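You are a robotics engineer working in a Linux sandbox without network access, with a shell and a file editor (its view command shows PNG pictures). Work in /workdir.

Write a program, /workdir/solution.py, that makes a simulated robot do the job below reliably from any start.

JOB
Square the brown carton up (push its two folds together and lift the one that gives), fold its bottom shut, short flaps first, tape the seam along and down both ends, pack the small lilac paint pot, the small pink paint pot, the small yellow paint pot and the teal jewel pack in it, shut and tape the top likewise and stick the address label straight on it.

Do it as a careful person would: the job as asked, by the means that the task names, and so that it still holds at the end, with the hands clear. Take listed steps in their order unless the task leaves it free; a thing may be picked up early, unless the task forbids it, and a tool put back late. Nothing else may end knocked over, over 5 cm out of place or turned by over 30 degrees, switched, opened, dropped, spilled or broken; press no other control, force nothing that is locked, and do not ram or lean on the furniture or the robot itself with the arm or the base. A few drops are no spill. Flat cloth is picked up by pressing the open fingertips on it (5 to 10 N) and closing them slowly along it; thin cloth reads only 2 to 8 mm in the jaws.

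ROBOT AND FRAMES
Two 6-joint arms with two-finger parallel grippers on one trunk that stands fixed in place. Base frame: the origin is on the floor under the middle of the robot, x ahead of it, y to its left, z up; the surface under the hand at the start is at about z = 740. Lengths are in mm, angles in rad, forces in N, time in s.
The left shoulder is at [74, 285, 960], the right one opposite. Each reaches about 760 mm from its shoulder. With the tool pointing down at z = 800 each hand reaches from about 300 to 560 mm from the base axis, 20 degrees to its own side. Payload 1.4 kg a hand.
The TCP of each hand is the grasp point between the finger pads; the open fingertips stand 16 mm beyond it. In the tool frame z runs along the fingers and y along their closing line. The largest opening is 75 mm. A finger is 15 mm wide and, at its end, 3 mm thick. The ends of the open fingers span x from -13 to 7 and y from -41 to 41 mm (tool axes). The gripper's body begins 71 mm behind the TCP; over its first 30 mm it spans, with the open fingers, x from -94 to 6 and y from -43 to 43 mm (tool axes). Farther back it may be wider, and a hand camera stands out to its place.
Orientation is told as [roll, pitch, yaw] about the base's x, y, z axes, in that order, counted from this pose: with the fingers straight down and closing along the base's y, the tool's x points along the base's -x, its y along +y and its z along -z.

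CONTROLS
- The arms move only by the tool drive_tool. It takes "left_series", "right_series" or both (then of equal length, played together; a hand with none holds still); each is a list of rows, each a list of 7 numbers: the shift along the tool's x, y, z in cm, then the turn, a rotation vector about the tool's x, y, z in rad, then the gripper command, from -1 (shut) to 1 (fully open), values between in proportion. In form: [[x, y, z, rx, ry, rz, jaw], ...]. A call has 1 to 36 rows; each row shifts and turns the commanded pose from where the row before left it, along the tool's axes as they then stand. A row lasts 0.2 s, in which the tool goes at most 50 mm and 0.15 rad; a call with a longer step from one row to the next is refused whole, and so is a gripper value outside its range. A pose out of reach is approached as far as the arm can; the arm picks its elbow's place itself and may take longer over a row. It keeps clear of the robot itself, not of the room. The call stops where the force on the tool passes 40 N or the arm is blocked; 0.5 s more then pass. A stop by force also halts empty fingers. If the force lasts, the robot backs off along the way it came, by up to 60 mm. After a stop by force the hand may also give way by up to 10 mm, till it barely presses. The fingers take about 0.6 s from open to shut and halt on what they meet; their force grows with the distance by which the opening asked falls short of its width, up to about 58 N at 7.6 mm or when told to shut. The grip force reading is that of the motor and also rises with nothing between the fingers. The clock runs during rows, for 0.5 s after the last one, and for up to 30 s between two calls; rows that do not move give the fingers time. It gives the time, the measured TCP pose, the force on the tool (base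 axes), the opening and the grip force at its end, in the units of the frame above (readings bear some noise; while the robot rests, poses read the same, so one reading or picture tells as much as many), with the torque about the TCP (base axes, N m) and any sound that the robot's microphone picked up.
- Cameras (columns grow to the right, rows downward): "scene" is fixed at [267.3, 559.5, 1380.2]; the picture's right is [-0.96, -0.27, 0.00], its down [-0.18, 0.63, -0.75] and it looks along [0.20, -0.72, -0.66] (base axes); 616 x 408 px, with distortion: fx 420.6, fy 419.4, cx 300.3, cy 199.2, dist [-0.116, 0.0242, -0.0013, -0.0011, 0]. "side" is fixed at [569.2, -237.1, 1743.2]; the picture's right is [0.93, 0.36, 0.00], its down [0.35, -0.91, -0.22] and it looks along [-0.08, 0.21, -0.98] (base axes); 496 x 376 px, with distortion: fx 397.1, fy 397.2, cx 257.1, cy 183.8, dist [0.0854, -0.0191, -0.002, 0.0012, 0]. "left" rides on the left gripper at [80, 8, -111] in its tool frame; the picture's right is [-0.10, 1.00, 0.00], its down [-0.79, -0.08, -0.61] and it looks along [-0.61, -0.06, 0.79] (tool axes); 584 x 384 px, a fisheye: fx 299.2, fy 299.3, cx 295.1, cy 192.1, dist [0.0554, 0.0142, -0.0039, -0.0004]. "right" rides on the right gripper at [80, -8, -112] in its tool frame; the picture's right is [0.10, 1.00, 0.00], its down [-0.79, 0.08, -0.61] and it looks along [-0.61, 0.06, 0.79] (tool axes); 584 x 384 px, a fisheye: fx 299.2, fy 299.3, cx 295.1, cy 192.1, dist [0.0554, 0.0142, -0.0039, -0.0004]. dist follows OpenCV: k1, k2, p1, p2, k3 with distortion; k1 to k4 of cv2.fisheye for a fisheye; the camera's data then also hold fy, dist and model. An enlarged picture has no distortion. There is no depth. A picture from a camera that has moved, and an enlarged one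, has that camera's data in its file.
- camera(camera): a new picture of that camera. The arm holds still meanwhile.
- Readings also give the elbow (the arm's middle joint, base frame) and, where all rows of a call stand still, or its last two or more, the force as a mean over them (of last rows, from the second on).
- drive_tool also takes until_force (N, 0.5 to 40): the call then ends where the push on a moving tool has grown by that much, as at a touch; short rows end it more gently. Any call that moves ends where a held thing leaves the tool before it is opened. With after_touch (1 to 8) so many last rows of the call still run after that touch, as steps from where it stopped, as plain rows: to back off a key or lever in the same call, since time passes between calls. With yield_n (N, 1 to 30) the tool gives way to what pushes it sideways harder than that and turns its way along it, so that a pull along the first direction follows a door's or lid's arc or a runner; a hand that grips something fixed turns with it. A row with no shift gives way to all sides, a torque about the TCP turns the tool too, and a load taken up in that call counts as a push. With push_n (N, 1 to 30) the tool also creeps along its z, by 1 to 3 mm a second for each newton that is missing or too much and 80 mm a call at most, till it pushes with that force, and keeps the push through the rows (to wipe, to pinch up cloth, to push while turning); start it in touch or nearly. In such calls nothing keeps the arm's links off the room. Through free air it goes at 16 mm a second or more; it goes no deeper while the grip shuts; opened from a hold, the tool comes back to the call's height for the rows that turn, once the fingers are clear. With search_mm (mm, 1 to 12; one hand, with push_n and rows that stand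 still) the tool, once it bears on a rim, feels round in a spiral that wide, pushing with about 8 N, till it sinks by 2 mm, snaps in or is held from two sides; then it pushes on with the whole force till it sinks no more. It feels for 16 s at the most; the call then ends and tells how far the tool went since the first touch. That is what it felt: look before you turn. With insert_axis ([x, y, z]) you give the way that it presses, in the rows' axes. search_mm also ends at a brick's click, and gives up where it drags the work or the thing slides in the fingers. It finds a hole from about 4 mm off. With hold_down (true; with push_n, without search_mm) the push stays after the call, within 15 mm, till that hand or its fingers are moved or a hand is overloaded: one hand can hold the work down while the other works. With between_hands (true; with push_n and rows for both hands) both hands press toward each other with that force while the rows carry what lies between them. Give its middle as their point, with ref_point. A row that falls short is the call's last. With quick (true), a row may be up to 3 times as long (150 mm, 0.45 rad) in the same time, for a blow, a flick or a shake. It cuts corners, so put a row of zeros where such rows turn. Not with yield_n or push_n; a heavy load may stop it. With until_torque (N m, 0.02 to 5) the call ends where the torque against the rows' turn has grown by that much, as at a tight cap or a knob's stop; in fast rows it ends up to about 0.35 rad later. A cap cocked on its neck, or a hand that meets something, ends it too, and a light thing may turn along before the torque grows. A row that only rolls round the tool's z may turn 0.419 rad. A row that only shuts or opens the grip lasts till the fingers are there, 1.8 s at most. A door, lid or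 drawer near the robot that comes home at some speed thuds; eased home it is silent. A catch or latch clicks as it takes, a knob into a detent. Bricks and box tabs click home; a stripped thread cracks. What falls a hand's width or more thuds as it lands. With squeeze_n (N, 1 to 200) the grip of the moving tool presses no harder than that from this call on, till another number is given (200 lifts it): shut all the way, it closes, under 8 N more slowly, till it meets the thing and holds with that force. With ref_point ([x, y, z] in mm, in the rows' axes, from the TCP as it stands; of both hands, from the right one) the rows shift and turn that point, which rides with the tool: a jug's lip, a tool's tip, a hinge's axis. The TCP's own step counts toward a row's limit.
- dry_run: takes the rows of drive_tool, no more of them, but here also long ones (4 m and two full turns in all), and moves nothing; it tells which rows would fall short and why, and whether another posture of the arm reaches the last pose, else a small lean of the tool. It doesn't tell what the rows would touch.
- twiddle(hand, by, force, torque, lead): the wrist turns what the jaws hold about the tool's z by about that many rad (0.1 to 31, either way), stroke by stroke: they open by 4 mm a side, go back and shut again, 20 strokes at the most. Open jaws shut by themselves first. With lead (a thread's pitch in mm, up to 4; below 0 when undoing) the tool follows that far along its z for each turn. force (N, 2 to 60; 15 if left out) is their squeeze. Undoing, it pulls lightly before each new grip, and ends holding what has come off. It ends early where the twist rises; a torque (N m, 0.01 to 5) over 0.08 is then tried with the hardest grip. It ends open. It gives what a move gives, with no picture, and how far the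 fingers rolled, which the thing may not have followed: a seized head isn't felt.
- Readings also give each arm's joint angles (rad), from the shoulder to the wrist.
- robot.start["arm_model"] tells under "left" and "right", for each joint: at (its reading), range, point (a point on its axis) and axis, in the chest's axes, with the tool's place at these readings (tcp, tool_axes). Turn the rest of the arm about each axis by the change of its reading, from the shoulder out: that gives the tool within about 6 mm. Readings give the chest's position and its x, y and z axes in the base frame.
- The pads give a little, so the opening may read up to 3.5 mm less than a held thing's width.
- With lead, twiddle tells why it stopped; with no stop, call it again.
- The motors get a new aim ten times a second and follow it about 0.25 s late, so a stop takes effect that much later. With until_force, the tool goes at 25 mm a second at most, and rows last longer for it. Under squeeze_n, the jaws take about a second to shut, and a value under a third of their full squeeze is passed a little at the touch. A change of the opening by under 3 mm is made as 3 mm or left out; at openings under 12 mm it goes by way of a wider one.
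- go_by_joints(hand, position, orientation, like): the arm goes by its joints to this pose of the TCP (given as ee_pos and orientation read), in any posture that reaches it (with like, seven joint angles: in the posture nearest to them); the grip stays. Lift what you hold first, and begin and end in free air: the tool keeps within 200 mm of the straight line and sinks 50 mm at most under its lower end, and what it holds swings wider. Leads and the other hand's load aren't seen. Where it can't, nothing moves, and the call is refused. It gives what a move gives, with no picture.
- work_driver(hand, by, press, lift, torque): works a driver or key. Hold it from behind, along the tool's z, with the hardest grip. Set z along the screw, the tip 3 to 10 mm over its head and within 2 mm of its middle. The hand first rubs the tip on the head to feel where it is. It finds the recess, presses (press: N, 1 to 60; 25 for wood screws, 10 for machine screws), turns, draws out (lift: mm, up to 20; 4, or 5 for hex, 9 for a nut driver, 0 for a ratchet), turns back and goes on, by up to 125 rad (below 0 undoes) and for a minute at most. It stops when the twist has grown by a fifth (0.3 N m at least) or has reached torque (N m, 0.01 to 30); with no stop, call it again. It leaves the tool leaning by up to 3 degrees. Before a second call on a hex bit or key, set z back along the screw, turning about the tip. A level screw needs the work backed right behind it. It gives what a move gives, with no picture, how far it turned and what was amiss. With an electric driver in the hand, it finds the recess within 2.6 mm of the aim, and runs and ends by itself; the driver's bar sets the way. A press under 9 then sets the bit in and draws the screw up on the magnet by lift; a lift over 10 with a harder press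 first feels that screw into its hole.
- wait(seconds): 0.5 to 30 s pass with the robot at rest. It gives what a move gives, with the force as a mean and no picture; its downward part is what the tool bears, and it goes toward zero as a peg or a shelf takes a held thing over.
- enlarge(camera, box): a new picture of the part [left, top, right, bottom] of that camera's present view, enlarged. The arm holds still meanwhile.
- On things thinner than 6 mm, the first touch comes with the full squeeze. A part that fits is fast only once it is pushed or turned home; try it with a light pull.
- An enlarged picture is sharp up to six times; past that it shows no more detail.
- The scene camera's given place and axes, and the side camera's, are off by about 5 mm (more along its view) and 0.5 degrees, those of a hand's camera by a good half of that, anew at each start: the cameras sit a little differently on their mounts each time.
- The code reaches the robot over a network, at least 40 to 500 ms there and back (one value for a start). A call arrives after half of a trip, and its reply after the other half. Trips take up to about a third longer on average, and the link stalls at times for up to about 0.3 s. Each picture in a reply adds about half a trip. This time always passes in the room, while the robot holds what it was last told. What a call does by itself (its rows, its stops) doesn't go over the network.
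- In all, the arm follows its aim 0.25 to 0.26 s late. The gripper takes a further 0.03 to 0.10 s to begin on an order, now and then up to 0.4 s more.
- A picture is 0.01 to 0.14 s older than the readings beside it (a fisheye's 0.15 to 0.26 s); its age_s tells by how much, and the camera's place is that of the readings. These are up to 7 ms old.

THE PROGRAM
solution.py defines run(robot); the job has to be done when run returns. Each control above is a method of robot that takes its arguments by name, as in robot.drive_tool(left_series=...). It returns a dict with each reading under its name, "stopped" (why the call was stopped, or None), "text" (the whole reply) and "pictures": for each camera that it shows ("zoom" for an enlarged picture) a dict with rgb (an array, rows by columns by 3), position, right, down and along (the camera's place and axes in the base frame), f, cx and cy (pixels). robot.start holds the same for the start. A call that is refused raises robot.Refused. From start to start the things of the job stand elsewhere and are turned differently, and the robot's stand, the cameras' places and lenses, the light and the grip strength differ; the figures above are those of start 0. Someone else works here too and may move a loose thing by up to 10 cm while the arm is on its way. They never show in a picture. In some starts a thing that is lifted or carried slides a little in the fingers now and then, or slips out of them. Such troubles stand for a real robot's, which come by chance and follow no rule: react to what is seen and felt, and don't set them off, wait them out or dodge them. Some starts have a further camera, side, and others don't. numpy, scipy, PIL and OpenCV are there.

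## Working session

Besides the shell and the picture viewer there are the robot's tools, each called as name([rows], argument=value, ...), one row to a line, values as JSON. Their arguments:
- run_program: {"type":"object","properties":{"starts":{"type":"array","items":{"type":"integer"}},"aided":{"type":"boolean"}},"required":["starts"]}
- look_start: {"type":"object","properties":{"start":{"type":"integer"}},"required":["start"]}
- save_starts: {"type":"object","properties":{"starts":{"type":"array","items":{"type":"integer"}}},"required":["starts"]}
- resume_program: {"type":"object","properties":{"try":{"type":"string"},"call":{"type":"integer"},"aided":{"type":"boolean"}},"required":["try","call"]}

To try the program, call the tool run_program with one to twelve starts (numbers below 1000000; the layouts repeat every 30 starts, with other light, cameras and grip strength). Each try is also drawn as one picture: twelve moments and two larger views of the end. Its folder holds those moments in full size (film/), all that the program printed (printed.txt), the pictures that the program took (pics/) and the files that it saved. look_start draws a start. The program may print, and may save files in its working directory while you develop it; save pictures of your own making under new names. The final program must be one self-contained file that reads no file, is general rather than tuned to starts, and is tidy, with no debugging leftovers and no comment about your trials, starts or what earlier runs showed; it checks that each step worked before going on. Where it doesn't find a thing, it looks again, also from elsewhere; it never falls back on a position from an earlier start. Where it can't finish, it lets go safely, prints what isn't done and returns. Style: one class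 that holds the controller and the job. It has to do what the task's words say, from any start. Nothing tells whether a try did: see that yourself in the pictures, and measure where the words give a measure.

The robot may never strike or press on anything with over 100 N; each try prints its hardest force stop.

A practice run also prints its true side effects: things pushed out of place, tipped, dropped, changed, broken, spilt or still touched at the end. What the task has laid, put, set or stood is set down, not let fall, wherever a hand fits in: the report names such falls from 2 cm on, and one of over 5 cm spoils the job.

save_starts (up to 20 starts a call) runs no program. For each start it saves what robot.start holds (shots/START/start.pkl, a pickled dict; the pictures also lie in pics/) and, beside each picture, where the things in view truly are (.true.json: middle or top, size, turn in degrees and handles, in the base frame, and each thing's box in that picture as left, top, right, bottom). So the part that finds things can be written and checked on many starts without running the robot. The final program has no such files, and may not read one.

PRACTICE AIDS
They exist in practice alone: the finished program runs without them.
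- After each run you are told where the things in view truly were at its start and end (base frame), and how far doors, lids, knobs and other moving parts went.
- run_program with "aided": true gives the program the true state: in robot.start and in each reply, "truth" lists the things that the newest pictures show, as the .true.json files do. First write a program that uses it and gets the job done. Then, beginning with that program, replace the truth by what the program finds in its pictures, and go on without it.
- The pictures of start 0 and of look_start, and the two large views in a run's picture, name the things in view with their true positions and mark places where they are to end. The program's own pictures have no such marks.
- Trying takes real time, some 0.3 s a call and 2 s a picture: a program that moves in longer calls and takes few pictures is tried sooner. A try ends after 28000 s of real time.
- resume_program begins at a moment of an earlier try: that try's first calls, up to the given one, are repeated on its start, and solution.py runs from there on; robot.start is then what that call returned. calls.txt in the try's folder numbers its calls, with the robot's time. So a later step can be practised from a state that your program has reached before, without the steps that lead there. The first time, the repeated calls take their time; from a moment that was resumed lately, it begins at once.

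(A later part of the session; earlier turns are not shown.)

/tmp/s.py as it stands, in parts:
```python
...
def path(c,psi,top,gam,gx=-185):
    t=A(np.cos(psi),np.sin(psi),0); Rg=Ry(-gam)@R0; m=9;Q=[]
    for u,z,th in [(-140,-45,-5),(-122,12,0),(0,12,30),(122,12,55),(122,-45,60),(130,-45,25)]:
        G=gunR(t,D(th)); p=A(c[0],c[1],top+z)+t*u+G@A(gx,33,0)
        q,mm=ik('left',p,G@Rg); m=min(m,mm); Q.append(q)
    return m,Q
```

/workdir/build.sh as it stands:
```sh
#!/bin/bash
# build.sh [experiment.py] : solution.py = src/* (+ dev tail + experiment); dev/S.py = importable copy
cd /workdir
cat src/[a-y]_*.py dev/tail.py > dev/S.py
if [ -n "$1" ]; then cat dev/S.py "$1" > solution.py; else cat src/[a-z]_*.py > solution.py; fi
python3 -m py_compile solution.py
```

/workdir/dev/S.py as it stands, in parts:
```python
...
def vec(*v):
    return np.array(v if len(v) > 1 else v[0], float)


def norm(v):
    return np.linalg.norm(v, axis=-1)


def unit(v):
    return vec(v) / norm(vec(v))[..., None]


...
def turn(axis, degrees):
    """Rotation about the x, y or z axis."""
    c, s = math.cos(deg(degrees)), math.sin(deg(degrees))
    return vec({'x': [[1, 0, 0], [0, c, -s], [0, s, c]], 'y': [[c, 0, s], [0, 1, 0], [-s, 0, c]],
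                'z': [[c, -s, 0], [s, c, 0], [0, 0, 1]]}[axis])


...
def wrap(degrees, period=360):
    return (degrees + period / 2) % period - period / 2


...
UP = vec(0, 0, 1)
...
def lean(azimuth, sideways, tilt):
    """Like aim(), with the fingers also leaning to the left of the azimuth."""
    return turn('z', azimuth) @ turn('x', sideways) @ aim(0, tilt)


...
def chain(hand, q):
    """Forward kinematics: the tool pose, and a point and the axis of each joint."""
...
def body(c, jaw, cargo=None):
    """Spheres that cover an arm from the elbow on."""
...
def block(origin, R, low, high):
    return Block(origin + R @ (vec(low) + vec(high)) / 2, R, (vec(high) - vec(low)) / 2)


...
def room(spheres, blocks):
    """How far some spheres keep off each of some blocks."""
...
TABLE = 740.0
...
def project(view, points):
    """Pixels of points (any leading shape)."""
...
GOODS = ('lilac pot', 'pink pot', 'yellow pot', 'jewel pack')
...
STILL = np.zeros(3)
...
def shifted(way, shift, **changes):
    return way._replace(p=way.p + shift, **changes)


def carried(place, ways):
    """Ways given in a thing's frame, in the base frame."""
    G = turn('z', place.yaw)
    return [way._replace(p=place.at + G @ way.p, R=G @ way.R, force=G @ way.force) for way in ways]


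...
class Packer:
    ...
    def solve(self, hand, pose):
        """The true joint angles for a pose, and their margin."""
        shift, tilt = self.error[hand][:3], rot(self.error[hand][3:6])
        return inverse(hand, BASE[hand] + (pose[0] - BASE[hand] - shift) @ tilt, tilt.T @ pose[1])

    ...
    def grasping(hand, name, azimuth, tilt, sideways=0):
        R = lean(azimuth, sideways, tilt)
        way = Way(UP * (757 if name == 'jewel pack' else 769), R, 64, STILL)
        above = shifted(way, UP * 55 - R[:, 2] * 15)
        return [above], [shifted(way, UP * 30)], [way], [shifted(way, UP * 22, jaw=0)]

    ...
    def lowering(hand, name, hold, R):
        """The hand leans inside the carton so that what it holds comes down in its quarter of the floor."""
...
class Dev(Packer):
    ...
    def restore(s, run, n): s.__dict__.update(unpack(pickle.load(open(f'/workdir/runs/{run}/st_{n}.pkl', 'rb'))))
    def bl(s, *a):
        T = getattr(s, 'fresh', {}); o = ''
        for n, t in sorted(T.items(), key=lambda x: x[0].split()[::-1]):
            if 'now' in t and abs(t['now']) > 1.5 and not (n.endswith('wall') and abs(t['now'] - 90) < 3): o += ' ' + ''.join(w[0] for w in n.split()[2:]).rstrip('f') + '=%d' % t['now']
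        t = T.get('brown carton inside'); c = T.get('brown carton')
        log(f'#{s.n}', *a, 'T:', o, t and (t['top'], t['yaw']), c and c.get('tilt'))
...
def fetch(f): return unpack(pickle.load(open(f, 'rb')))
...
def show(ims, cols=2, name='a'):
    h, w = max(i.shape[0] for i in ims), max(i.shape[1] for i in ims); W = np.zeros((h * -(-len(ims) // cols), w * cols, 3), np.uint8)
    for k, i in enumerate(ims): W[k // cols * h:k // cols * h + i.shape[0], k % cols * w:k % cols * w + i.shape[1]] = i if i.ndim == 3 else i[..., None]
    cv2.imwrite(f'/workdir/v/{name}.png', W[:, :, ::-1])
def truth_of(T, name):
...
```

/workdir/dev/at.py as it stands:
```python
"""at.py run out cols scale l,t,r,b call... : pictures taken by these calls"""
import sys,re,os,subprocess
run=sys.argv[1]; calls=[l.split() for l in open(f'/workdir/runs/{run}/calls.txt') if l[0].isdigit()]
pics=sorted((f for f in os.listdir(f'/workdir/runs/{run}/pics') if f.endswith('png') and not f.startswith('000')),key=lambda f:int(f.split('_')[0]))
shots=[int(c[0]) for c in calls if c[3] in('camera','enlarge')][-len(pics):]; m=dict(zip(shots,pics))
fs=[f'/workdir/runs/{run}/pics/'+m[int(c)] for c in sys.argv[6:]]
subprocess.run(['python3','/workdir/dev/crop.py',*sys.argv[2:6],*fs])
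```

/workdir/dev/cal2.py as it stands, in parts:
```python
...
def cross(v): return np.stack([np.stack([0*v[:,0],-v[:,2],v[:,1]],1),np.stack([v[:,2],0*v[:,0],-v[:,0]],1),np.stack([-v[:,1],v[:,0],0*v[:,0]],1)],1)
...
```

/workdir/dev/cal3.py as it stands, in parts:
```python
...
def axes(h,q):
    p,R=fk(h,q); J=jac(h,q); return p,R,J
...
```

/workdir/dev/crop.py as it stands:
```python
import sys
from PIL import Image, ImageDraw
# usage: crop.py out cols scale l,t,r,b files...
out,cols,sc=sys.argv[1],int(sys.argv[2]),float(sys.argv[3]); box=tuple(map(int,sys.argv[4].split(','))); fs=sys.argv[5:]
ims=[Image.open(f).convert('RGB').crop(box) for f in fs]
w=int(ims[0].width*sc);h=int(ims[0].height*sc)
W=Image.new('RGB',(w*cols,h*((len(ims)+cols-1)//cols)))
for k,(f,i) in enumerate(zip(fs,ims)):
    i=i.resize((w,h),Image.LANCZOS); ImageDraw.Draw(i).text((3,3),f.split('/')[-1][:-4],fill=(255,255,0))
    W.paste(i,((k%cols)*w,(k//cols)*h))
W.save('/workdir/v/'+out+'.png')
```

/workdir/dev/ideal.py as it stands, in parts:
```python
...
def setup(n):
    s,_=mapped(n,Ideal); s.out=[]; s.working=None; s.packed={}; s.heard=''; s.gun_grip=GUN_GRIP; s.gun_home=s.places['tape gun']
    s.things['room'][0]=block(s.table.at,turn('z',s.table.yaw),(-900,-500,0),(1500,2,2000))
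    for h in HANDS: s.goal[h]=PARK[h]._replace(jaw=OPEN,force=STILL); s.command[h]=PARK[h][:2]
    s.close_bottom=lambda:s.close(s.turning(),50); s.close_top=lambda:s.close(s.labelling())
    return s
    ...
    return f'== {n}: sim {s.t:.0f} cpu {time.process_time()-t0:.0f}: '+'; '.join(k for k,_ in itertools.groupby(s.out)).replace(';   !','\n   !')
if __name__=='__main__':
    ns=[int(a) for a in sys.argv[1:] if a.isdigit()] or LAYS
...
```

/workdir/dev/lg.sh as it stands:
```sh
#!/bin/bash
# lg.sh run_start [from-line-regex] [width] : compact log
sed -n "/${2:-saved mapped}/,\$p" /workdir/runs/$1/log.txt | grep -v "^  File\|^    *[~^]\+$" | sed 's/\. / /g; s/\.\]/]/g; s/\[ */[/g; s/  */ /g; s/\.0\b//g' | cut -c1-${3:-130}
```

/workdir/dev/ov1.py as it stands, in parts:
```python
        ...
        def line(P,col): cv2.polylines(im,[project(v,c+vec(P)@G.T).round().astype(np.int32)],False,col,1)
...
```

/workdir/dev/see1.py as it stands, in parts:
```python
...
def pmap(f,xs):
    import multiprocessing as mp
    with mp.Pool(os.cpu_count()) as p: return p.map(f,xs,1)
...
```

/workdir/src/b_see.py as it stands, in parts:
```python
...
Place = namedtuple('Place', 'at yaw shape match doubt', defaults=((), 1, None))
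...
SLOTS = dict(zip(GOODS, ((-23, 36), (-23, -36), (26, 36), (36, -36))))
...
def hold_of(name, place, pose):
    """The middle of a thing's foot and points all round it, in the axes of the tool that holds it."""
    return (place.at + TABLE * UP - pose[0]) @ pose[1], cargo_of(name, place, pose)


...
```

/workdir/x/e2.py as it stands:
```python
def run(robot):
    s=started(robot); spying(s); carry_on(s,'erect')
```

View /workdir/v/a.png

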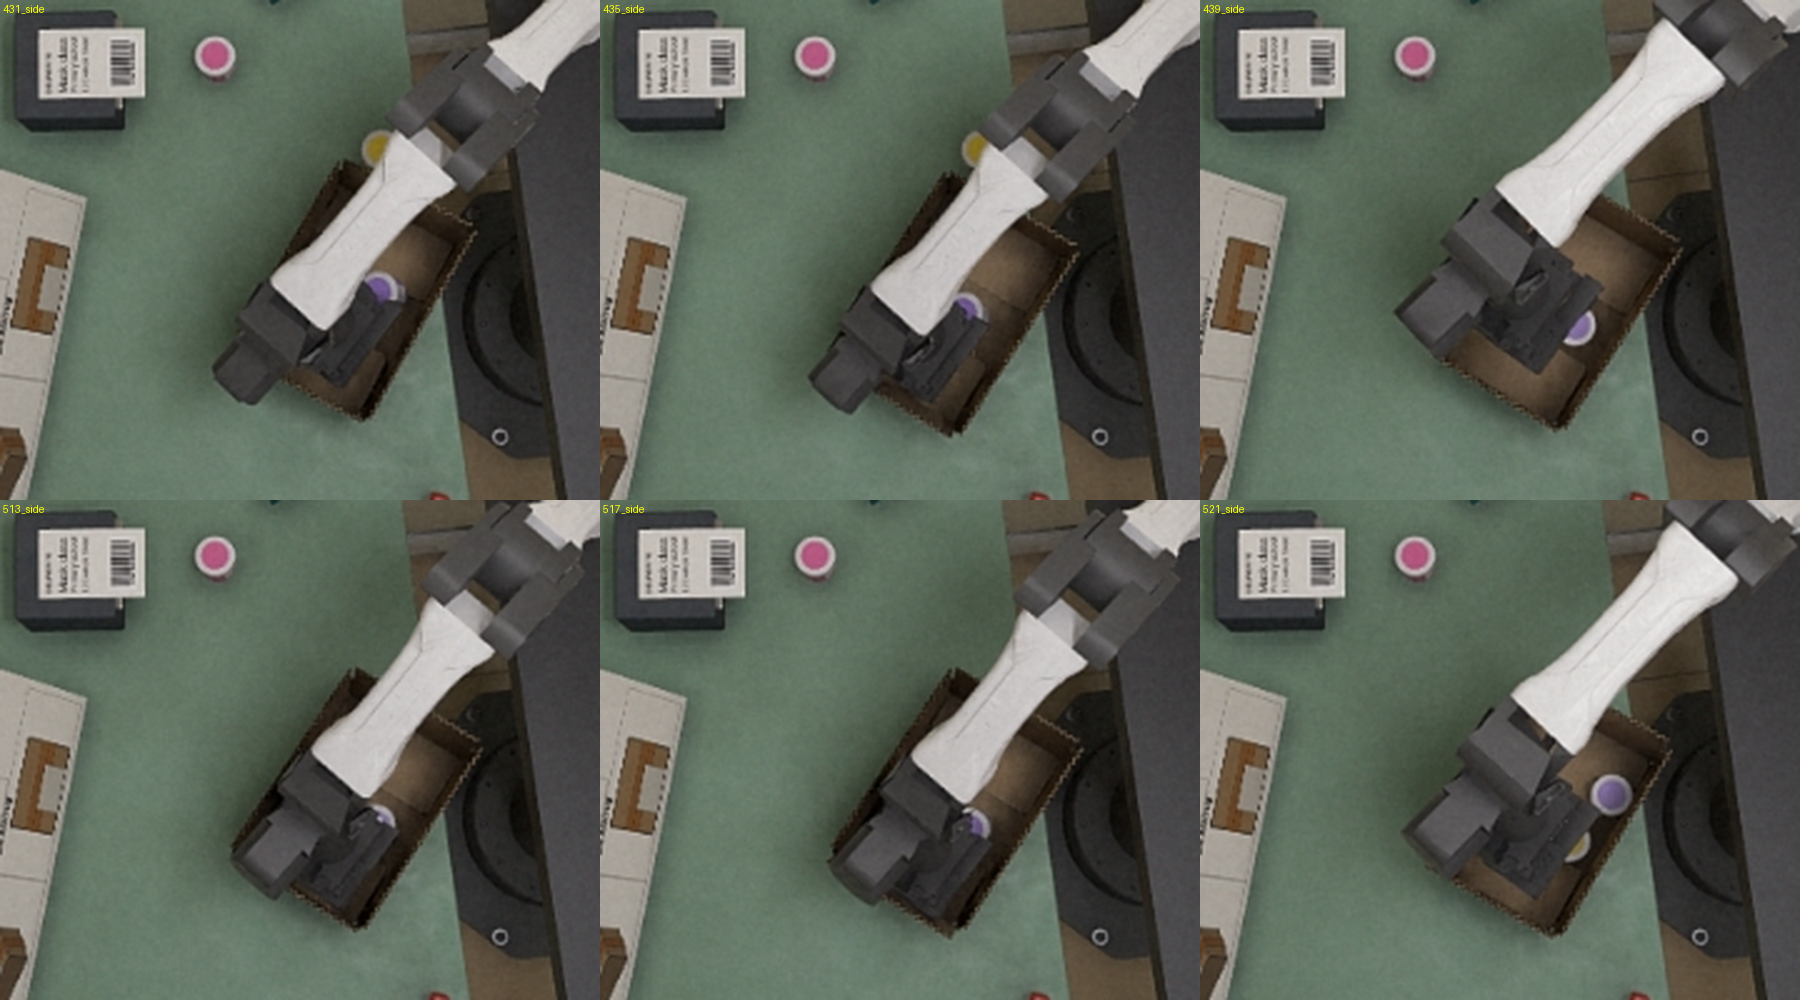

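```bash
cd /workdir; grep -n "SLOTS\|FLOOR\|def hold_of" -A0 src/b_see.py; sed -n '/^def hold_of/,/^$/p;/^def standing_blocks/,/^$/p;/^def blocks_of/,/^$/p' src/b_see.py; ./build.sh x/e2.py; cd v; cat > t1.py <<'E'
import sys; sys.path.insert(0,'../dev')
from ideal import *
s=setup(24); s.restore('077_start24',370)
car=Place(vec(352,-19,0),52,s.places['carton'].shape)
walls=[block(car.at,turn('z',car.yaw+a),(half,-115,TABLE),(half+4,115,top)) for a,half,top in ((0,110,915),(180,110,915),(90,75,919),(-90,75,919))]
for gz in (769,776):
 for slot in ((-23,36),(-15,36),(-23,-36),(26,36)):
  for gt in (0,12):
    name='lilac pot'; SS.SLOTS[name]=slot
    w=s.grasping('right',name,0,gt)[2][0]; w=shifted(w,UP*(gz-769)); hold=hold_of(name,Place(STILL,0),w)
    out=[]
    for az,sw,t in itertools.product((0,-10,10,-20,20),(7,12,17,22),range(-12,25,3)):
        R=lean(az,sw*np.sign(slot[1]),t); way=carried(car,s.lowering('right',name,hold,R)[2])[0]
        c=chain('right',s.solve('right',way)[0]); sp=body(c,56)
        g=room(sp[:-11],walls); a=room(sp[-11:],walls)
        out.append((min(g.min(),a.min()),g.min(),a.min(),az,sw,t,way.p[2]))
    print(gz,slot,gt,'best all',np.round(max(out),0),'best grip',np.round(max(out,key=lambda o:min(o[1],10)-abs(o[3])/10),0))
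E
OMP_NUM_THREADS=1 python3 t1.py
```

```text
258:FLOOR = TABLE + 2 * BOARD + .5
--
260:SLOTS = dict(zip(GOODS, ((-23, 36), (-23, -36), (26, 36), (36, -36))))
--
277:def hold_of(name, place, pose):
def standing_blocks(rim, opening, *flaps):
    shear, long, short = abs(heading(opening)[0]) * WIDTH / 2, heading(min(flaps[::2])), heading(min(flaps[1::2]))
    x, y = 114 + shear + FLAP * max(0, -short[1]), 79 + FLAP * max(0, -long[1])
    return [((-x, -y, TABLE), (x, y, rim + 2 + FLAP * max(0, long[0], short[0])))]

def blocks_of(name, place):
    return [block(place.at, turn('z', place.yaw), *box) for box in KINDS[name].blocks(*place.shape)]

def hold_of(name, place, pose):
    """The middle of a thing's foot and points all round it, in the axes of the tool that holds it."""
    return (place.at + TABLE * UP - pose[0]) @ pose[1], cargo_of(name, place, pose)

769 (-23, 36) 0 best all [ -4.  -4.  -2.  10.  22.  18. 788.] best grip [-34.   9. -34.   0.  22.  -9. 786.]
769 (-23, 36) 12 best all [ -3.  -3.  -3. -20.   7.  -3. 784.] best grip [-30.   9. -30.   0.  22.  -6. 788.]
769 (-15, 36) 0 best all [ -4.  -4.  22. -10.  17.  15. 787.] best grip [-33.  10. -33.   0.  22.  -6. 785.]
769 (-15, 36) 12 best all [ -2.  -2.   1. -20.   7.   0. 784.] best grip [-26.  10. -26.   0.  22.  -3. 788.]
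769 (-23, -36) 0 best all [ -4.  -4.  29. -10.   7.  12. 784.] best grip [-35.  10. -35.   0.  22. -12. 787.]
769 (-23, -36) 12 best all [ -2.  -2.  -2.  20.   7.  -3. 784.] best grip [-34.  11. -34.   0.  22.  -9. 789.]
769 (26, 36) 0 best all [  3.   3.   6.   0.  17.  12. 786.] best grip [ -1.   6.  -1.   0.  22.  12. 787.]
769 (26, 36) 12 best all [  3.   3.   9.   0.  17.  15. 784.] best grip [ -1.   5.  -1.   0.  22.  15. 784.]
776 (-23, 36) 0 best all [ -4.  -4.  37.  10.   7.  15. 791.] best grip [-35.  11. -35.   0.  22.  -9. 793.]
776 (-23, 36) 12 best all [ -2.  -2.   1. -20.   7.  -3. 791.] best grip [-27.  12. -27.   0.  22.  -6. 794.]
776 (-15, 36) 0 best all [ -2.  -2.  -2. -20.   7.  -3. 788.] best grip [-30.  11. -30.   0.  22.  -6. 792.]
776 (-15, 36) 12 best all [ -1.   2.  -1. -20.  12.  -3. 792.] best grip [-22.  11. -22.   0.  22.  -3. 794.]
776 (-23, -36) 0 best all [ -2.  -2.  -2. -20.  17.   3. 790.] best grip [-30.  10. -30.   0.  22.  -9. 793.]
776 (-23, -36) 12 best all [ -1.  -1.   2.  20.   7.  -3. 791.] best grip [-22.  12. -22.   0.  22.  -6. 794.]
776 (26, 36) 0 best all [  5.   5.  12.   0.  17.  12. 793.] best grip [  5.   5.  12.   0.  17.  12. 793.]
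776 (26, 36) 12 best all [  5.   5.  15.   0.  17.  15. 790.] best grip [  5.   5.  15.   0.  17.  15. 790.]
```

```bash
cd /workdir; ls runs/077_start24/pics | wc -l; ls runs/0[3-6]*_start24/pics/*zoom* | wc -l;  python3 dev/at.py 077_start24 a 3 3 200,20,420,220 409 430 433 434 ; awk '$1>=404 && $1<=460 && $4=="camera"{printf "%s ",$1}' runs/077_start24/calls.txt; ls runs/077_start24/views | awk -F_ '$1>400 && $1<460' | tr '\n' ' '
```

```text
668
232
410 411 412 413 415 419 423 424 426 427 428 429 431 432 433 434 443 444 445 446 448 449 450 451 410_scene.pkl 411_side.pkl 412_left.pkl 413_right.pkl 424_right.pkl 426_scene.pkl 427_side.pkl 428_left.pkl 429_right.pkl 431_scene.pkl 432_side.pkl 433_left.pkl 434_right.pkl 443_scene.pkl 444_side.pkl 445_left.pkl 446_right.pkl 448_scene.pkl 449_side.pkl 450_left.pkl 451_right.pkl Traceback (most recent call last):
  File "/workdir/dev/at.py", line 6, in <module>
    fs=[f'/workdir/runs/{run}/pics/'+m[int(c)] for c in sys.argv[6:]]
                                     ~^^^^^^^^
KeyError: 409
```

```bash
cd /workdir/v; cat > t2.py <<'E'
import sys; sys.path.insert(0,'../dev')
from ideal import *
s=setup(24); s.restore('077_start24',370)
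ims=[]
for a,b in (('410_scene','413_right'),('411_side','413_right'),('566_scene','569_right'),('567_side','569_right')):
    try: v=fetch(f'../runs/077_start24/views/{a}.pkl')[0]; r=fetch(f'../runs/077_start24/views/{b}.pkl')[0]
    except Exception as e: print(e); continue
    o,A=s.mount['right']; R=r.R@A.T; p=r.at-R@o
    c=chain('right',s.solve('right',(p,R))[0]); k=5
    u=project(v,c.origins[4]+vec(0,0,-40)).round().astype(int); w=80
    big=cv2.resize(v.rgb,None,fx=k,fy=k,interpolation=cv2.INTER_CUBIC); big=np.clip((big/255.)**.6*255,0,255).astype(np.uint8)
    o_=c.origins; x=unit(o_[4]-o_[3]); y=c.axes[3]; z=np.cross(x,y); G=np.c_[x,y,z]
    def box(lo,hi,col):
        P=np.array([[ (lo,hi)[i][0],(lo,hi)[j][1],(lo,hi)[l][2]] for i in (0,1) for j in (0,1) for l in (0,1)])@G.T+o_[4]; U=((project(v,P)+.5)*k).astype(int)
        for i in range(8):
            for m in (1,2,4):
                if not i&m: cv2.line(big,tuple(U[i]),tuple(U[i|m]),col,1)
    box((-28,-28,35),(28,28,85),(255,255,0))
    for P in (o_[3],o_[4]): cv2.circle(big,tuple(((project(v,P)+.5)*k).astype(int)),4,(255,0,0),-1)
    ims.append(big[max(0,(u[1]-w)*k):(u[1]+w)*k,max(0,(u[0]-w)*k):(u[0]+w)*k])
show(ims,2)
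E
OMP_NUM_THREADS=1 python3 t2.py
```

```text
(no output)
```

View /workdir/v/a.png

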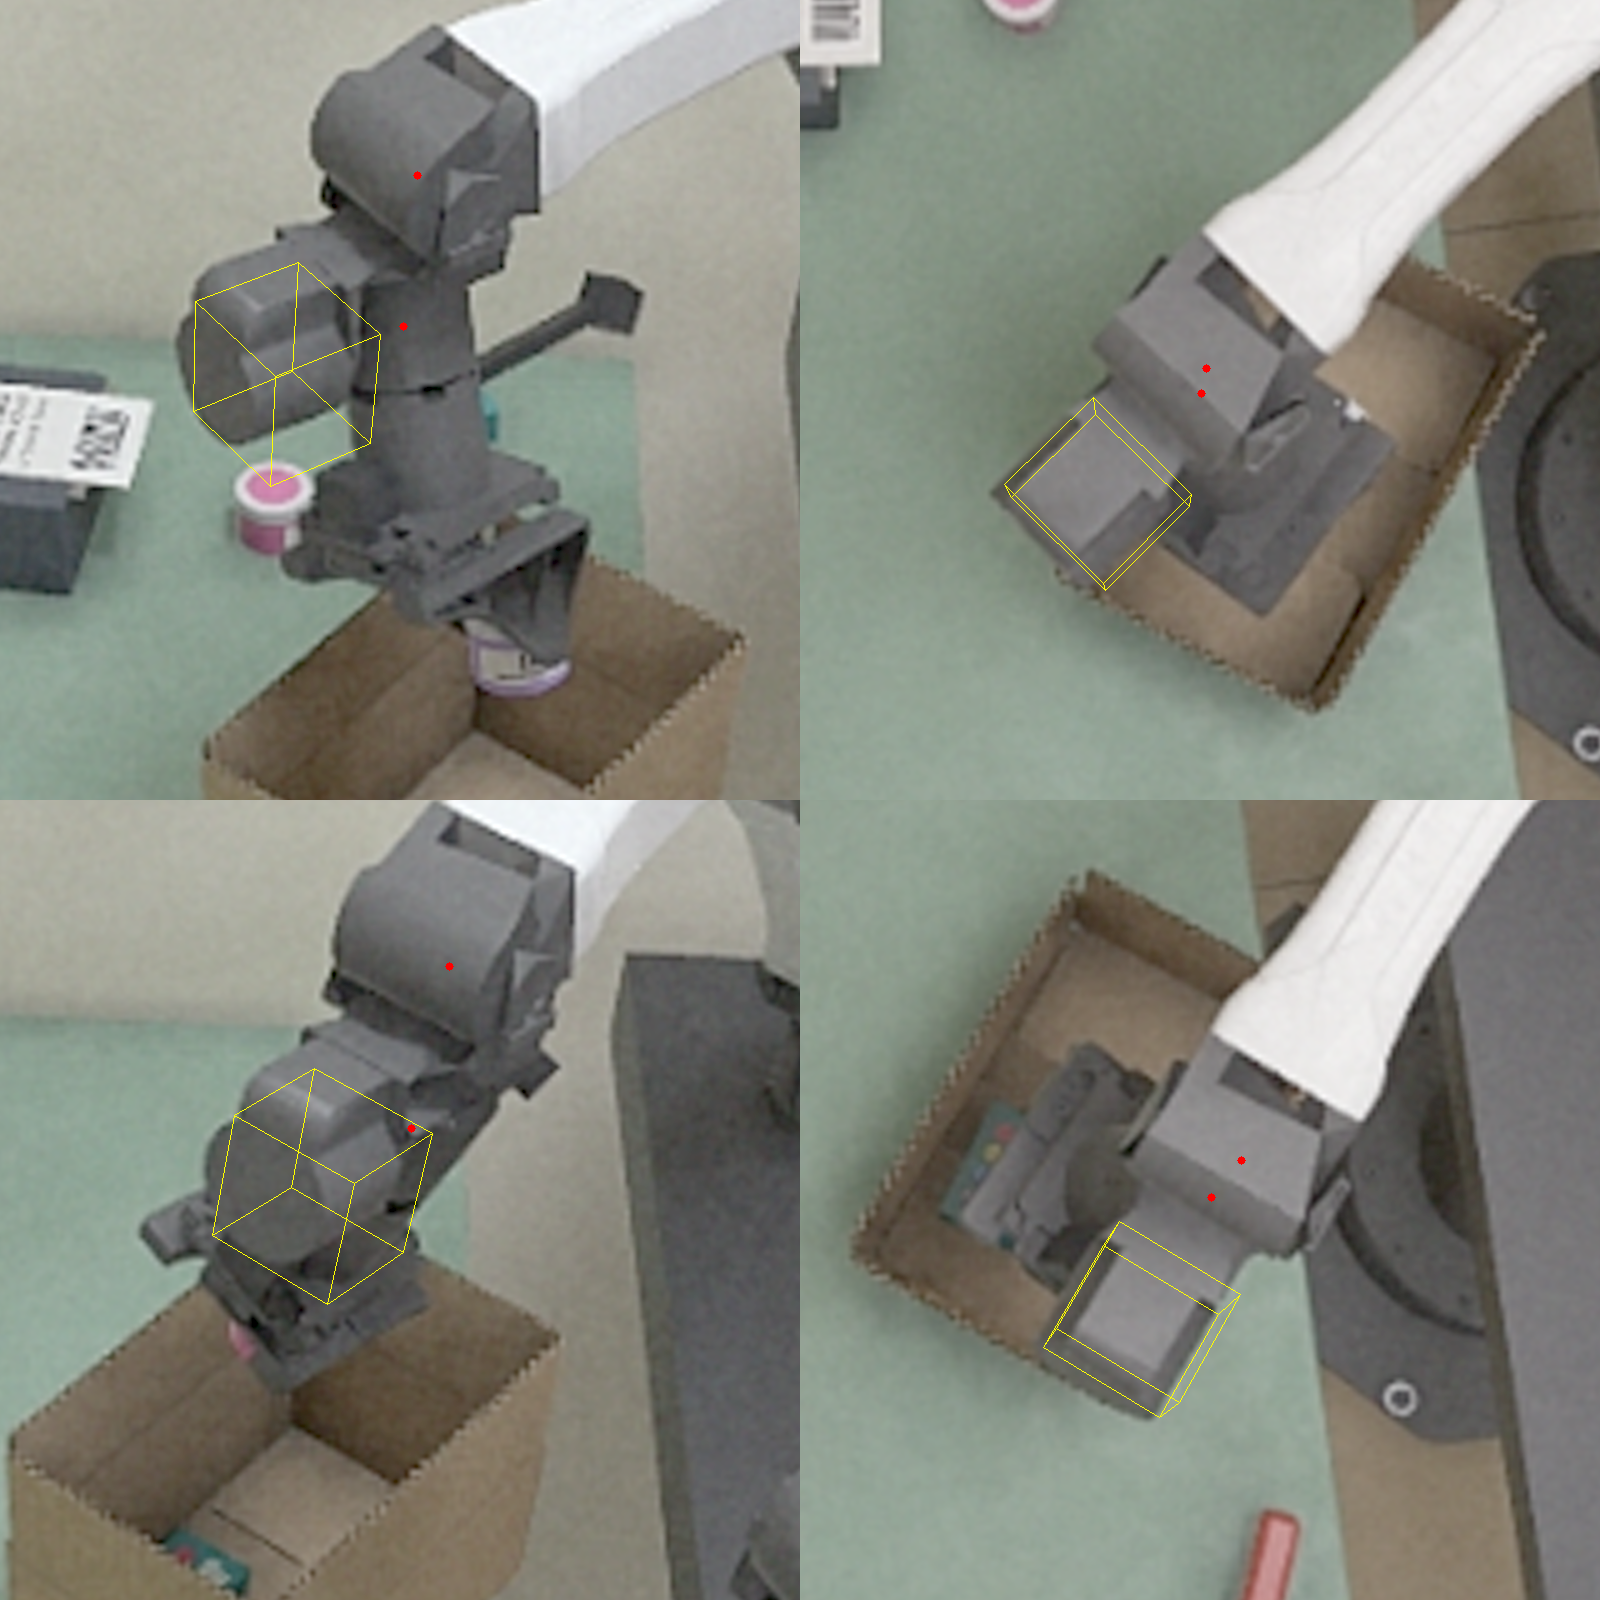

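```bash
cd /workdir/v; cat > t1.py <<'E'
import sys; sys.path.insert(0,'../dev')
from ideal import *
s=setup(24); s.restore('077_start24',370)
def sph(c):
    b=body(c,56); o=c.origins; axis=np.cross(o[4]-o[3],c.axes[3])/74
    return np.vstack([b[:-2],np.c_[[o[4],o[4]+axis*45,o[4]+axis*72],[30]*3]])
def job(arg):
  slot,gz=arg; row=[]
  for yaw in (-45,-20,0,20,45,70,90,110,135):
    car=Place(vec(365,-20,0),yaw,s.places['carton'].shape)
    walls=[block(car.at,turn('z',car.yaw+a),(half,-215,TABLE),(half+100,215,top)) for a,half,top in ((0,110,915),(180,110,915),(90,75,919),(-90,75,919))]
    name='lilac pot'; SS.SLOTS[name]=slot
    w=s.grasping('right',name,0,6)[2][0]; w=shifted(w,UP*(gz-769)); hold=hold_of(name,Place(STILL,0),w)
    out=[]
    for az,sw,t in itertools.product((0,-10,10),(7,12,17,22),range(-15,25,3)):
        R=lean(az,sw*np.sign(slot[1]),t); way=carried(car,s.lowering('right',name,hold,R)[2])[0]
        q,m=s.solve('right',way)
        if m<.05: continue
        out.append((room(sph(chain('right',q)),walls).min(),az,sw,t))
    row.append('%d:%3.0f(%d %d %d)'%(yaw,*max(out)) if out else '')
  return f'{slot} {gz} '+' '.join(row)
for r in pmap(job,[(sl,gz) for gz in (769,775) for sl in ((-26,36),(-26,-36),(26,36),(26,-36),(-26,28),(-26,-28),(26,28))]): print(r)
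E
OMP_NUM_THREADS=1 python3 t1.py
```

```text
(-26, 36) 769 -45:  9(0 22 -12) -20:  2(10 22 -3) 0: -4(-10 12 -6) 20: -6(0 12 -3) 45:-10(-10 12 -3) 70: -9(-10 12 -3) 90: -9(-10 7 -6) 110:-10(0 7 -3) 135:-13(0 7 0)
(-26, -36) 769 -45:-12(0 7 -15) -20: -7(0 7 -6) 0: -7(0 7 -3) 20: -9(10 7 -3) 45: -8(10 7 -3) 70: -4(0 12 -3) 90: -1(10 22 -9) 110:  6(0 22 -9) 135: 10(0 22 -9)
(26, 36) 769 -45:  5(0 22 12) -20:  6(0 22 12) 0:  5(0 22 12) 20:  4(0 22 12) 45:  3(0 17 12) 70:  3(0 17 15) 90: -3(0 12 12) 110: -6(-10 12 15) 135: -8(0 7 12)
(26, -36) 769 -45: -8(0 7 12) -20: -5(10 12 15) 0:  1(0 12 12) 20:  3(0 17 12) 45:  3(10 17 12) 70:  3(0 17 15) 90:  4(0 17 15) 110:  4(0 22 15) 135:  3(0 22 15)
(-26, 28) 769 -45:  9(10 22 -6) -20:  3(-10 12 -9) 0: -3(10 17 -3) 20: -6(10 17 0) 45: -9(-10 7 -3) 70: -7(-10 7 -3) 90: -4(0 7 -3) 110:-10(10 7 0) 135:-11(10 7 -6)
(-26, -28) 769 -45:-11(-10 7 -6) -20: -8(-10 7 -3) 0: -7(0 7 -3) 20: -9(10 7 -3) 45: -8(10 7 -3) 70: -4(0 12 -3) 90:  1(-10 17 -3) 110:  7(10 12 -9) 135: 11(0 17 -9)
(26, 28) 769 -45:  5(0 12 12) -20:  6(0 17 12) 0:  5(0 17 12) 20:  4(0 17 12) 45:  3(-10 17 12) 70:  3(0 12 15) 90: -0(-10 12 15) 110: -2(0 7 15) 135: -7(-10 7 18)
(-26, 36) 775 -45: 11(0 22 -12) -20:  5(0 22 -9) 0: -0(0 17 -6) 20: -4(-10 17 -6) 45: -8(0 12 -3) 70: -9(-10 12 -3) 90: -8(-10 7 -6) 110: -9(0 7 -3) 135: -9(0 7 -3)
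(-26, -36) 775 -45:-10(0 7 -3) -20: -7(0 7 -3) 0: -6(0 7 -3) 20: -7(-10 12 0) 45: -6(0 7 -3) 70: -1(-10 22 0) 90:  4(-10 22 -3) 110: 10(0 22 -9) 135: 12(0 22 -9)
(26, 36) 775 -45:  4(0 17 12) -20:  5(0 22 12) 0:  6(0 22 12) 20:  5(0 22 12) 45:  3(0 17 12) 70:  3(10 17 18) 90: -2(0 12 12) 110: -4(-10 12 12) 135: -7(0 7 9)
(26, -36) 775 -45: -7(0 7 6) -20: -2(10 12 12) 0:  2(0 12 12) 20:  5(0 17 12) 45:  3(0 17 12) 70:  3(10 17 12) 90:  3(-10 17 18) 110:  3(-10 17 18) 135:  3(10 17 12)
(-26, 28) 775 -45: 11(0 17 -12) -20:  5(10 22 -6) 0:  2(10 17 -3) 20: -4(0 7 -3) 45: -6(0 7 -3) 70: -6(10 12 0) 90: -3(0 7 -3) 110: -9(10 7 0) 135: -9(10 7 0)
(-26, -28) 775 -45: -9(-10 7 -3) -20: -8(-10 7 -3) 0: -6(0 7 -3) 20: -7(-10 12 0) 45: -5(0 7 -3) 70: -1(-10 22 0) 90:  5(-10 17 -3) 110:  9(-10 22 -6) 135: 12(0 17 -9)
(26, 28) 775 -45:  4(0 12 12) -20:  5(0 17 12) 0:  6(0 17 12) 20:  5(0 17 12) 45:  3(0 12 12) 70:  3(-10 17 12) 90:  3(0 12 15) 110: -1(0 7 12) 135: -3(-10 7 15)
```

```bash
cd /workdir/v; cat > t3.py <<'E'
import sys,glob; sys.path.insert(0,'../dev')
from ideal import *
def inside(T):
    t=T['brown carton inside']; c,y=vec(t['top']),t['yaw']; out=[]
    for n in GOODS:
        r=truth_of(T,n)
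        if r is not None and norm((r[0]-c)[:2])<120: out.append((n.split()[0],((r[0]-c*(1,1,0))@turn('z',50+wrap(y-50,180))).round(),round(wrap(r[1]-y,180)) if 'jewel' in n else ''))
    return out
if __name__=='__main__':
  for run,lo,hi in (('077_start7',345,545),('077_start24',370,582)):
    T={}; last=None
    for f in sorted(glob.glob(f'../runs/{run}/views/*pkl')):
        n=int(f.split('/')[-1][:3])
        if lo<n<hi and ('right' in f or 'side' in f):
            T.update(fetch(f)[1]); r=str(inside(T))
            if r!=last and all(a[1][2]<800 for a in inside(T)): print(run,n,r.replace('array',''))
            last=r
E
OMP_NUM_THREADS=1 python3 t3.py; cd ..; dev/lg.sh 077_start7 "saved flip" 150 | grep  "put_in\|note\|station\|leg 2" | head -40
```

```text
077_start7 349 []
077_start7 399 [('jewel', ([ 38., -37., 760.]), 2)]
077_start7 436 [('lilac', ([-13.,  18., 765.]), ''), ('jewel', ([ 38., -37., 760.]), 4)]
077_start7 477 [('lilac', ([-14.,  17., 765.]), ''), ('yellow', ([ 29.,  36., 765.]), ''), ('jewel', ([ 38., -37., 760.]), 4)]
077_start7 540 [('lilac', ([-15.,  18., 765.]), ''), ('pink', ([ 10., -35., 790.]), ''), ('yellow', ([ 29.,  36., 765.]), ''), ('jewel', ([ 38., -37., 760.]), 4)]
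077_start24 374 []
077_start24 424 [('lilac', ([  7.,  32., 763.]), '')]
077_start24 506 [('lilac', ([-50.,  53., 766.]), ''), ('yellow', ([ 16.,  39., 762.]), '')]
077_start24 544 [('lilac', ([-51.,  52., 766.]), ''), ('yellow', ([ 15.,  39., 762.]), ''), ('jewel', ([ 39., -35., 760.]), 5)]
077_start24 580 [('lilac', ([-51.,  52., 766.]), ''), ('pink', ([-10., -46., 763.]), ''), ('yellow', ([ 15.,  39., 762.]), ''), ('jewel', ([ 62., -31., 760.]), 7)]
#345 t657 >> choose_station carton (380 -56 50°) 0 70
 station (380 -56 50°) 14
#355 leg 2 l err [3 -0 2] F [-6 10 4] w0 r err [-3 -2 -7] F [6 -6 1] w0 
#364 t680 >> choose_station carton (380 -56 50°) 0 110
 station (377 -58 54°) 14
#364 t680 >> put_in jewel pack
#377 leg 2 r err [-7 3 7] F [-1 2 10] w64 
#393 leg 2 r err [-7 -3 -5] F [0 -0 2] w48 
#399 t734 >> choose_station carton (380 -56 50°) 0 70
 station (383 -58 53°) 13
#399 t734 >> put_in lilac pot
#413 leg 2 r err [-10 3 -5] F [1 -0 2] w65 
#430 note: None the right forearm leant on something, up to 5 N
#430 leg 2 r err [8 6 5] F [-0 0 3] w43 
#432 note: None the right forearm leant on something, up to 8 N
#433 note: None the right forearm leant on something, up to 8 N
#434 note: None the right forearm leant on something, up to 8 N
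#436 t781 >> choose_station carton (380 -56 50°) 0 70
 station (383 -59 52°) 14
#436 t781 >> put_in yellow pot
#450 leg 2 r err [-4 0 -4] F [1 0 2] w63 
#471 leg 2 r err [-3 -0 0] F [1 -1 3] w44 
#477 t833 >> choose_station carton (380 -56 50°) 0 70
 station (380 -44 46°) 14
#477 t833 >> put_in pink pot
#491 leg 2 r err [-9 -3 -3] F [3 0 8] w63 
#501 leg 2 r err [-2 -1 2] F [1 1 6] w45 
#517 leg 2 r err [-8 2 -6] F [-1 1 2] w63 
#534 note: None the right forearm leant on something, up to 10 N
#534 leg 2 r err [17 16 21] F [-1 -0 5] w43 
#536 note: None the right forearm leant on something, up to 14 N
#537 note: None the right forearm leant on something, up to 14 N
#538 note: None the right forearm leant on something, up to 14 N
#540 t914 >> choose_station carton (400 4 90°) 0 70
 station (400 4 90°) 14
#550 leg 2 l err [-4 3 -8] F [7 5 -1] w0 r err [2 -3 -0] F [-10 -9 3] w0 
#559 t939 >> choose_station carton (400 4 90°) 0 110
 station (403 2 92°) 13
#569 leg 2 l err [-6 10 -8] F [-3 1 0] w0 r err [-9 -14 -4] F [-5 -0 1] w0 
#576 t966 >> choose_station carton (400 4 28°) 0 70
```

```bash
cd /workdir; cat src/i_fold.py; dev/lg.sh 077_start24 "saved pack" 150 | grep "T:" | sed -n 5,22p; dev/lg.sh 077_start7 "saved pack" 150 | grep "T:" | sed -n 5,14p
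```

```text
    # ------------------------------------------------------------ moving the carton and folding its flaps

    @staticmethod
    def pinches(out, ahead):
        """Tool axes for a fingertip on a wall that faces out, the handiest first. Its back edge would slip."""
        styles = itertools.product(range(-90, 91, 10), (0, 25, -25, 40, -40, 50, -50, 65, -65), range(-15, 91, 15))
        styles = sorted(styles, key=lambda style: abs(style[0]) + abs(style[1]) + abs(style[2] - 30))
        return [R for swing, sideways, tilt in styles for R in [lean(ahead + swing, sideways, tilt)] if out @ R[:, 0] < -.08 and beside(R, out)]

    def sliding(self, hand, end, out, R):
        now = self.places['carton']
        way = touch(out * (113.5, 78.5, 0) + UP * min(now.shape[0] - 28, 840), R, -out, -4.5 * out)
        ways, away = towed(way, now, end, .4 + .2 * len(self.packed)), turn('z', end.yaw - now.yaw) @ out
        return ([shifted(way, 45 * out + 15 * UP, force=STILL)], [shifted(way, 12 * out, force=STILL)], [way], ways,
                [shifted(ways[-1], gap * away, force=STILL) for gap in (0, 40)])

    def stage(self, station):
        """How far toward a place the carton can be slid with one pinch, and the task of doing so."""
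        now, best, least = self.places['carton'], None, -15
        for share in vec(1, .8, .65, .5, .35, .2) * min(1, 52 / abs(station.yaw - now.yaw + 1e-6)):
            end = now._replace(at=now.at + (station.at - now.at) * share, yaw=now.yaw + (station.yaw - now.yaw) * share)
            yaw = (now.yaw + end.yaw) / 2
            for wall in sorted((0, 90, 180), key=lambda wall: abs(wall + yaw - 90))[:2]:
                task = {h: (self.sliding, [(end, out, R) for R in self.pinches(out, bearing((now.at + end.at) / 2 - BASE[h]) - yaw)])
                        for h in HANDS for out in [SIDE[h] * heading(wall)]}
                value = self.rehearse('carton', now, [task], GOODS, least + 3)[0]
                if value > least + 3:
                    best, least = (share, end, task), value
                if least > 6:
                    return best
        if best is None:
            raise Trouble('the hands cannot get at the carton')
        return best

    def bring(self, station):
        """Pinch the carton between a fingertip of each hand and slide it to its place, in stages if need be."""
        for _ in range(5):
            share, end, task = self.stage(station)
            self.clear_for('carton', task)
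            plan = self.approach('carton', task)
            self.follow(plan, 1, step=15)
            self.settle(*HANDS, tries=1)
            self.follow(plan, 2, step=4, hold=2)
            self.follow(plan, 3, step=9, swing=.05, hold=2)
            self.follow(plan, 4, step=12)
            self.note('carton', end)
            self.locate('carton')
            if share == 1:
                return

    def usual(self, at, yaw):
        """A place for the carton, moved to the right where the table leaves the tape gun little room."""
        return Place(vec(*at, 0) - vec(0, .35, 0) * max(145 - self.inset(vec(400, 300, 0)), 0), yaw)

    def set_up(self, yaw, swings, tasks, at=WORK, overhang=15, sweep=0):
        """Have the carton stand where some tasks can be done."""
        feet = np.c_[lattice((overhang - 114, 114 - overhang), (overhang - 79, 79 - overhang)), np.zeros(4)]
        self.position('carton', self.bring, self.usual(at, yaw), swings, tasks, feet, sweep)

    def expect(self, short, long):
        place = self.places['carton']
        self.note('carton', place._replace(shape=(*place.shape[:2], long, short, long, short)))

    def tucking(self, hand, swing):
        """A fingertip takes a short flap over and on down, so that it springs back no higher than level."""
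        side, rim = SIDE[hand], self.places['carton'].shape[0]

        def push(angle, force=0, gap=0, tilt=86):
            out, on = hinged(vec(-side, 0, 0), angle)
            R = aim(90 + 90 * side + swing * np.interp(angle, (20, 70), (1, .3)),
                    np.interp(angle, (0, 35, 90, 120, 150), (tilt, 55, 50, 32, 15)))
            return touch(vec(111.8 * side, 0, rim - 4) + 60 * out - (2 + gap) * on, R, on, force * on)

        return ([shifted(push(0, gap=40), 15 * UP)], [push(0, gap=10)],
                [push(a, min(5, 2 + a / 8)) for a in (0, 18, 35, 55, 75, 90, 105, 120, 135, 150)],
                [push(a) for a in (135, 120, 105, 90, 60)] + [shifted(push(0, gap=25, tilt=50), 30 * UP)])

    def fold_shorts(self):
        task = {h: (self.tucking, [(swing * SIDE[h],) for swing in (12, 18, 24)]) for h in HANDS}
        self.set_up(90, (0, -5, 5, -10, 10, 15), [task])
        for _ in range(3):
            plan = self.approach('carton', task)
            self.follow(plan, 1, step=15)
            self.settle(*HANDS, tries=1)
            self.follow(plan, 2, step=8, hold=10)
            behind = max((self.goal[h].p - self.pose(h)[0]) @ unit(plan[h][2][-1].force) for h in HANDS)
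            self.follow(plan, 3, step=14)
            self.expect(90, 0)
            self.locate('carton')
            if behind < 8:
                return
        raise Trouble('the short flaps do not go down')

    def edging(self, hand, azimuth, tilt):
        """Level fingers bear on a long flap's edge and draw it over."""
        side, rim = SIDE[hand], self.places['carton'].shape[0]

        def edge(angle):
            out, on = hinged(vec(0, -side, 0), angle)
            R = aim(azimuth, np.interp(angle, (0, 50, 90), (tilt, min(tilt, 86), 78)))
            point = vec(15 * side, 77 * side, rim) + FLAP * out - on * 1.7 * min(angle / 30, 1)
            return Way(point - R @ vec(7, 0, 3), R, 0, on * 7.5 * min(1, angle / 8) - out * np.interp(angle, (0, 20, 70), (11, 9, 0)))

        first, last = edge(0), edge(90)
        return ([shifted(first, 48 * UP, force=STILL)], [shifted(first, 9 * UP, force=STILL)], [first],
                [edge(a) for a in (8, 16, 26, 38, 50, 62, 76, 90)],
                [shifted(last, shift, force=STILL) for shift in (20 * UP, 75 * UP, vec(0, 70 * side, 95))])

    def fold_longs(self, later, sweep):
        """Crease both long flaps shut together; they spring back about half way. False if they jam."""
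        task = {h: (self.edging, [(azimuth, tilt) for tilt in (92, 86) for azimuth in azimuths])
                for h, azimuths in zip(HANDS, ((-90, -78, -102, -66), (66, 59, 53)))}
        self.set_up(28, range(-12, 19, 6), [task, *later], sweep=sweep)
        for _ in range(2):
            plan = self.approach('carton', task)
            self.follow(plan, 1, step=15, hold=1)
            self.settle(*HANDS)
            self.follow(plan, 2, hold=1)
            self.follow(plan, 3, step=6, hold=10)
            self.follow(plan, 4, step=14)
            self.expect(90, 47)
            views, place = self.pictures_of(self.middle('carton')), self.places['carton']
            starts = [place._replace(shape=(*place.shape[:2], right, 90, left, 90)) for right in (47, 5) for left in (47, 5)]
            self.note('carton', max((fit(views, standing_carton, start, (6, *KINDS['carton'].spread)) for start in starts),
                                    key=lambda place: place.match))
            if min(self.inspect('carton').shape[2::2]) > 30:
                return True
        return False

#596 T: bb=90 fb=90 lb=89 rb=89 ([407, 13, 748], 92) 90
#600 T: bb=90 fb=90 lb=89 rb=89 ([407, 13, 748], 92) 90
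#606 T: lb=89 rb=89 ([407, 13, 748], 92) 90
#608 T: lb=89 rb=89 ([407, 13, 748], 92) 90
#611 T: bb=90 fb=90 lb=89 rb=89 lt=134 rt=149 ([415, 12, 748], 92) 90
#613 T: lb=89 rb=89 lt=76 rt=85 ([415, 12, 748], 92) 90
#617 T: lb=89 rb=89 lt=76 rt=85 ([415, 12, 748], 92) 90
#623 T: lb=89 rb=89 lt=76 rt=85 ([415, 12, 748], 92) 90
#625 T: lb=89 rb=89 lt=76 rt=85 ([415, 12, 748], 92) 90
#628 T: bb=90 fb=90 lb=89 rb=89 lt=134 rt=149 ([415, 12, 748], 92) 90
#630 T: lb=89 rb=89 lt=80 rt=89 ([415, 12, 748], 92) 90
#634 T: bb=90 lb=89 lt=80 rt=89 ([415, 12, 748], 92) 90
#640 T: lb=89 rb=89 lt=80 rt=89 ([415, 12, 748], 92) 90
#642 T: lb=89 rb=89 lt=80 rt=89 ([415, 12, 748], 92) 90
#645 T: bb=90 fb=90 lb=89 rb=89 lt=134 rt=149 ([415, 12, 748], 92) 90
#647 T: lb=89 rb=89 lt=80 rt=90 ([415, 12, 748], 92) 90
#651 T: bb=90 lb=89 lt=80 rt=90 ([415, 12, 748], 92) 90
#555 T: lb=89 rb=89 ([409, -8, 748], 91) 90
#559 T: lb=89 rb=89 ([409, -8, 748], 91) 90
#565 T: lb=89 rb=89 ([409, -8, 748], 91) 90
#567 T: lb=89 rb=89 ([409, -8, 748], 91) 90
#570 T: bb=90 fb=90 lb=89 rb=89 lt=161 rt=166 ([414, -11, 748], 92) 90
#572 T: lb=89 rb=89 lt=91 rt=94 ([414, -11, 748], 92) 90
#576 T: rb=89 lt=91 rt=94 ([414, -11, 748], 92) 90
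#582 T: lb=89 rb=89 lt=91 rt=94 ([414, -11, 748], 92) 90
#584 T: bb=90 fb=90 lb=89 rb=89 lt=91 rt=94 ([414, -11, 748], 92) 90
#587 T: bb=90 fb=90 lb=89 rb=89 lt=91 rt=94 ([414, -11, 748], 92) 90
```

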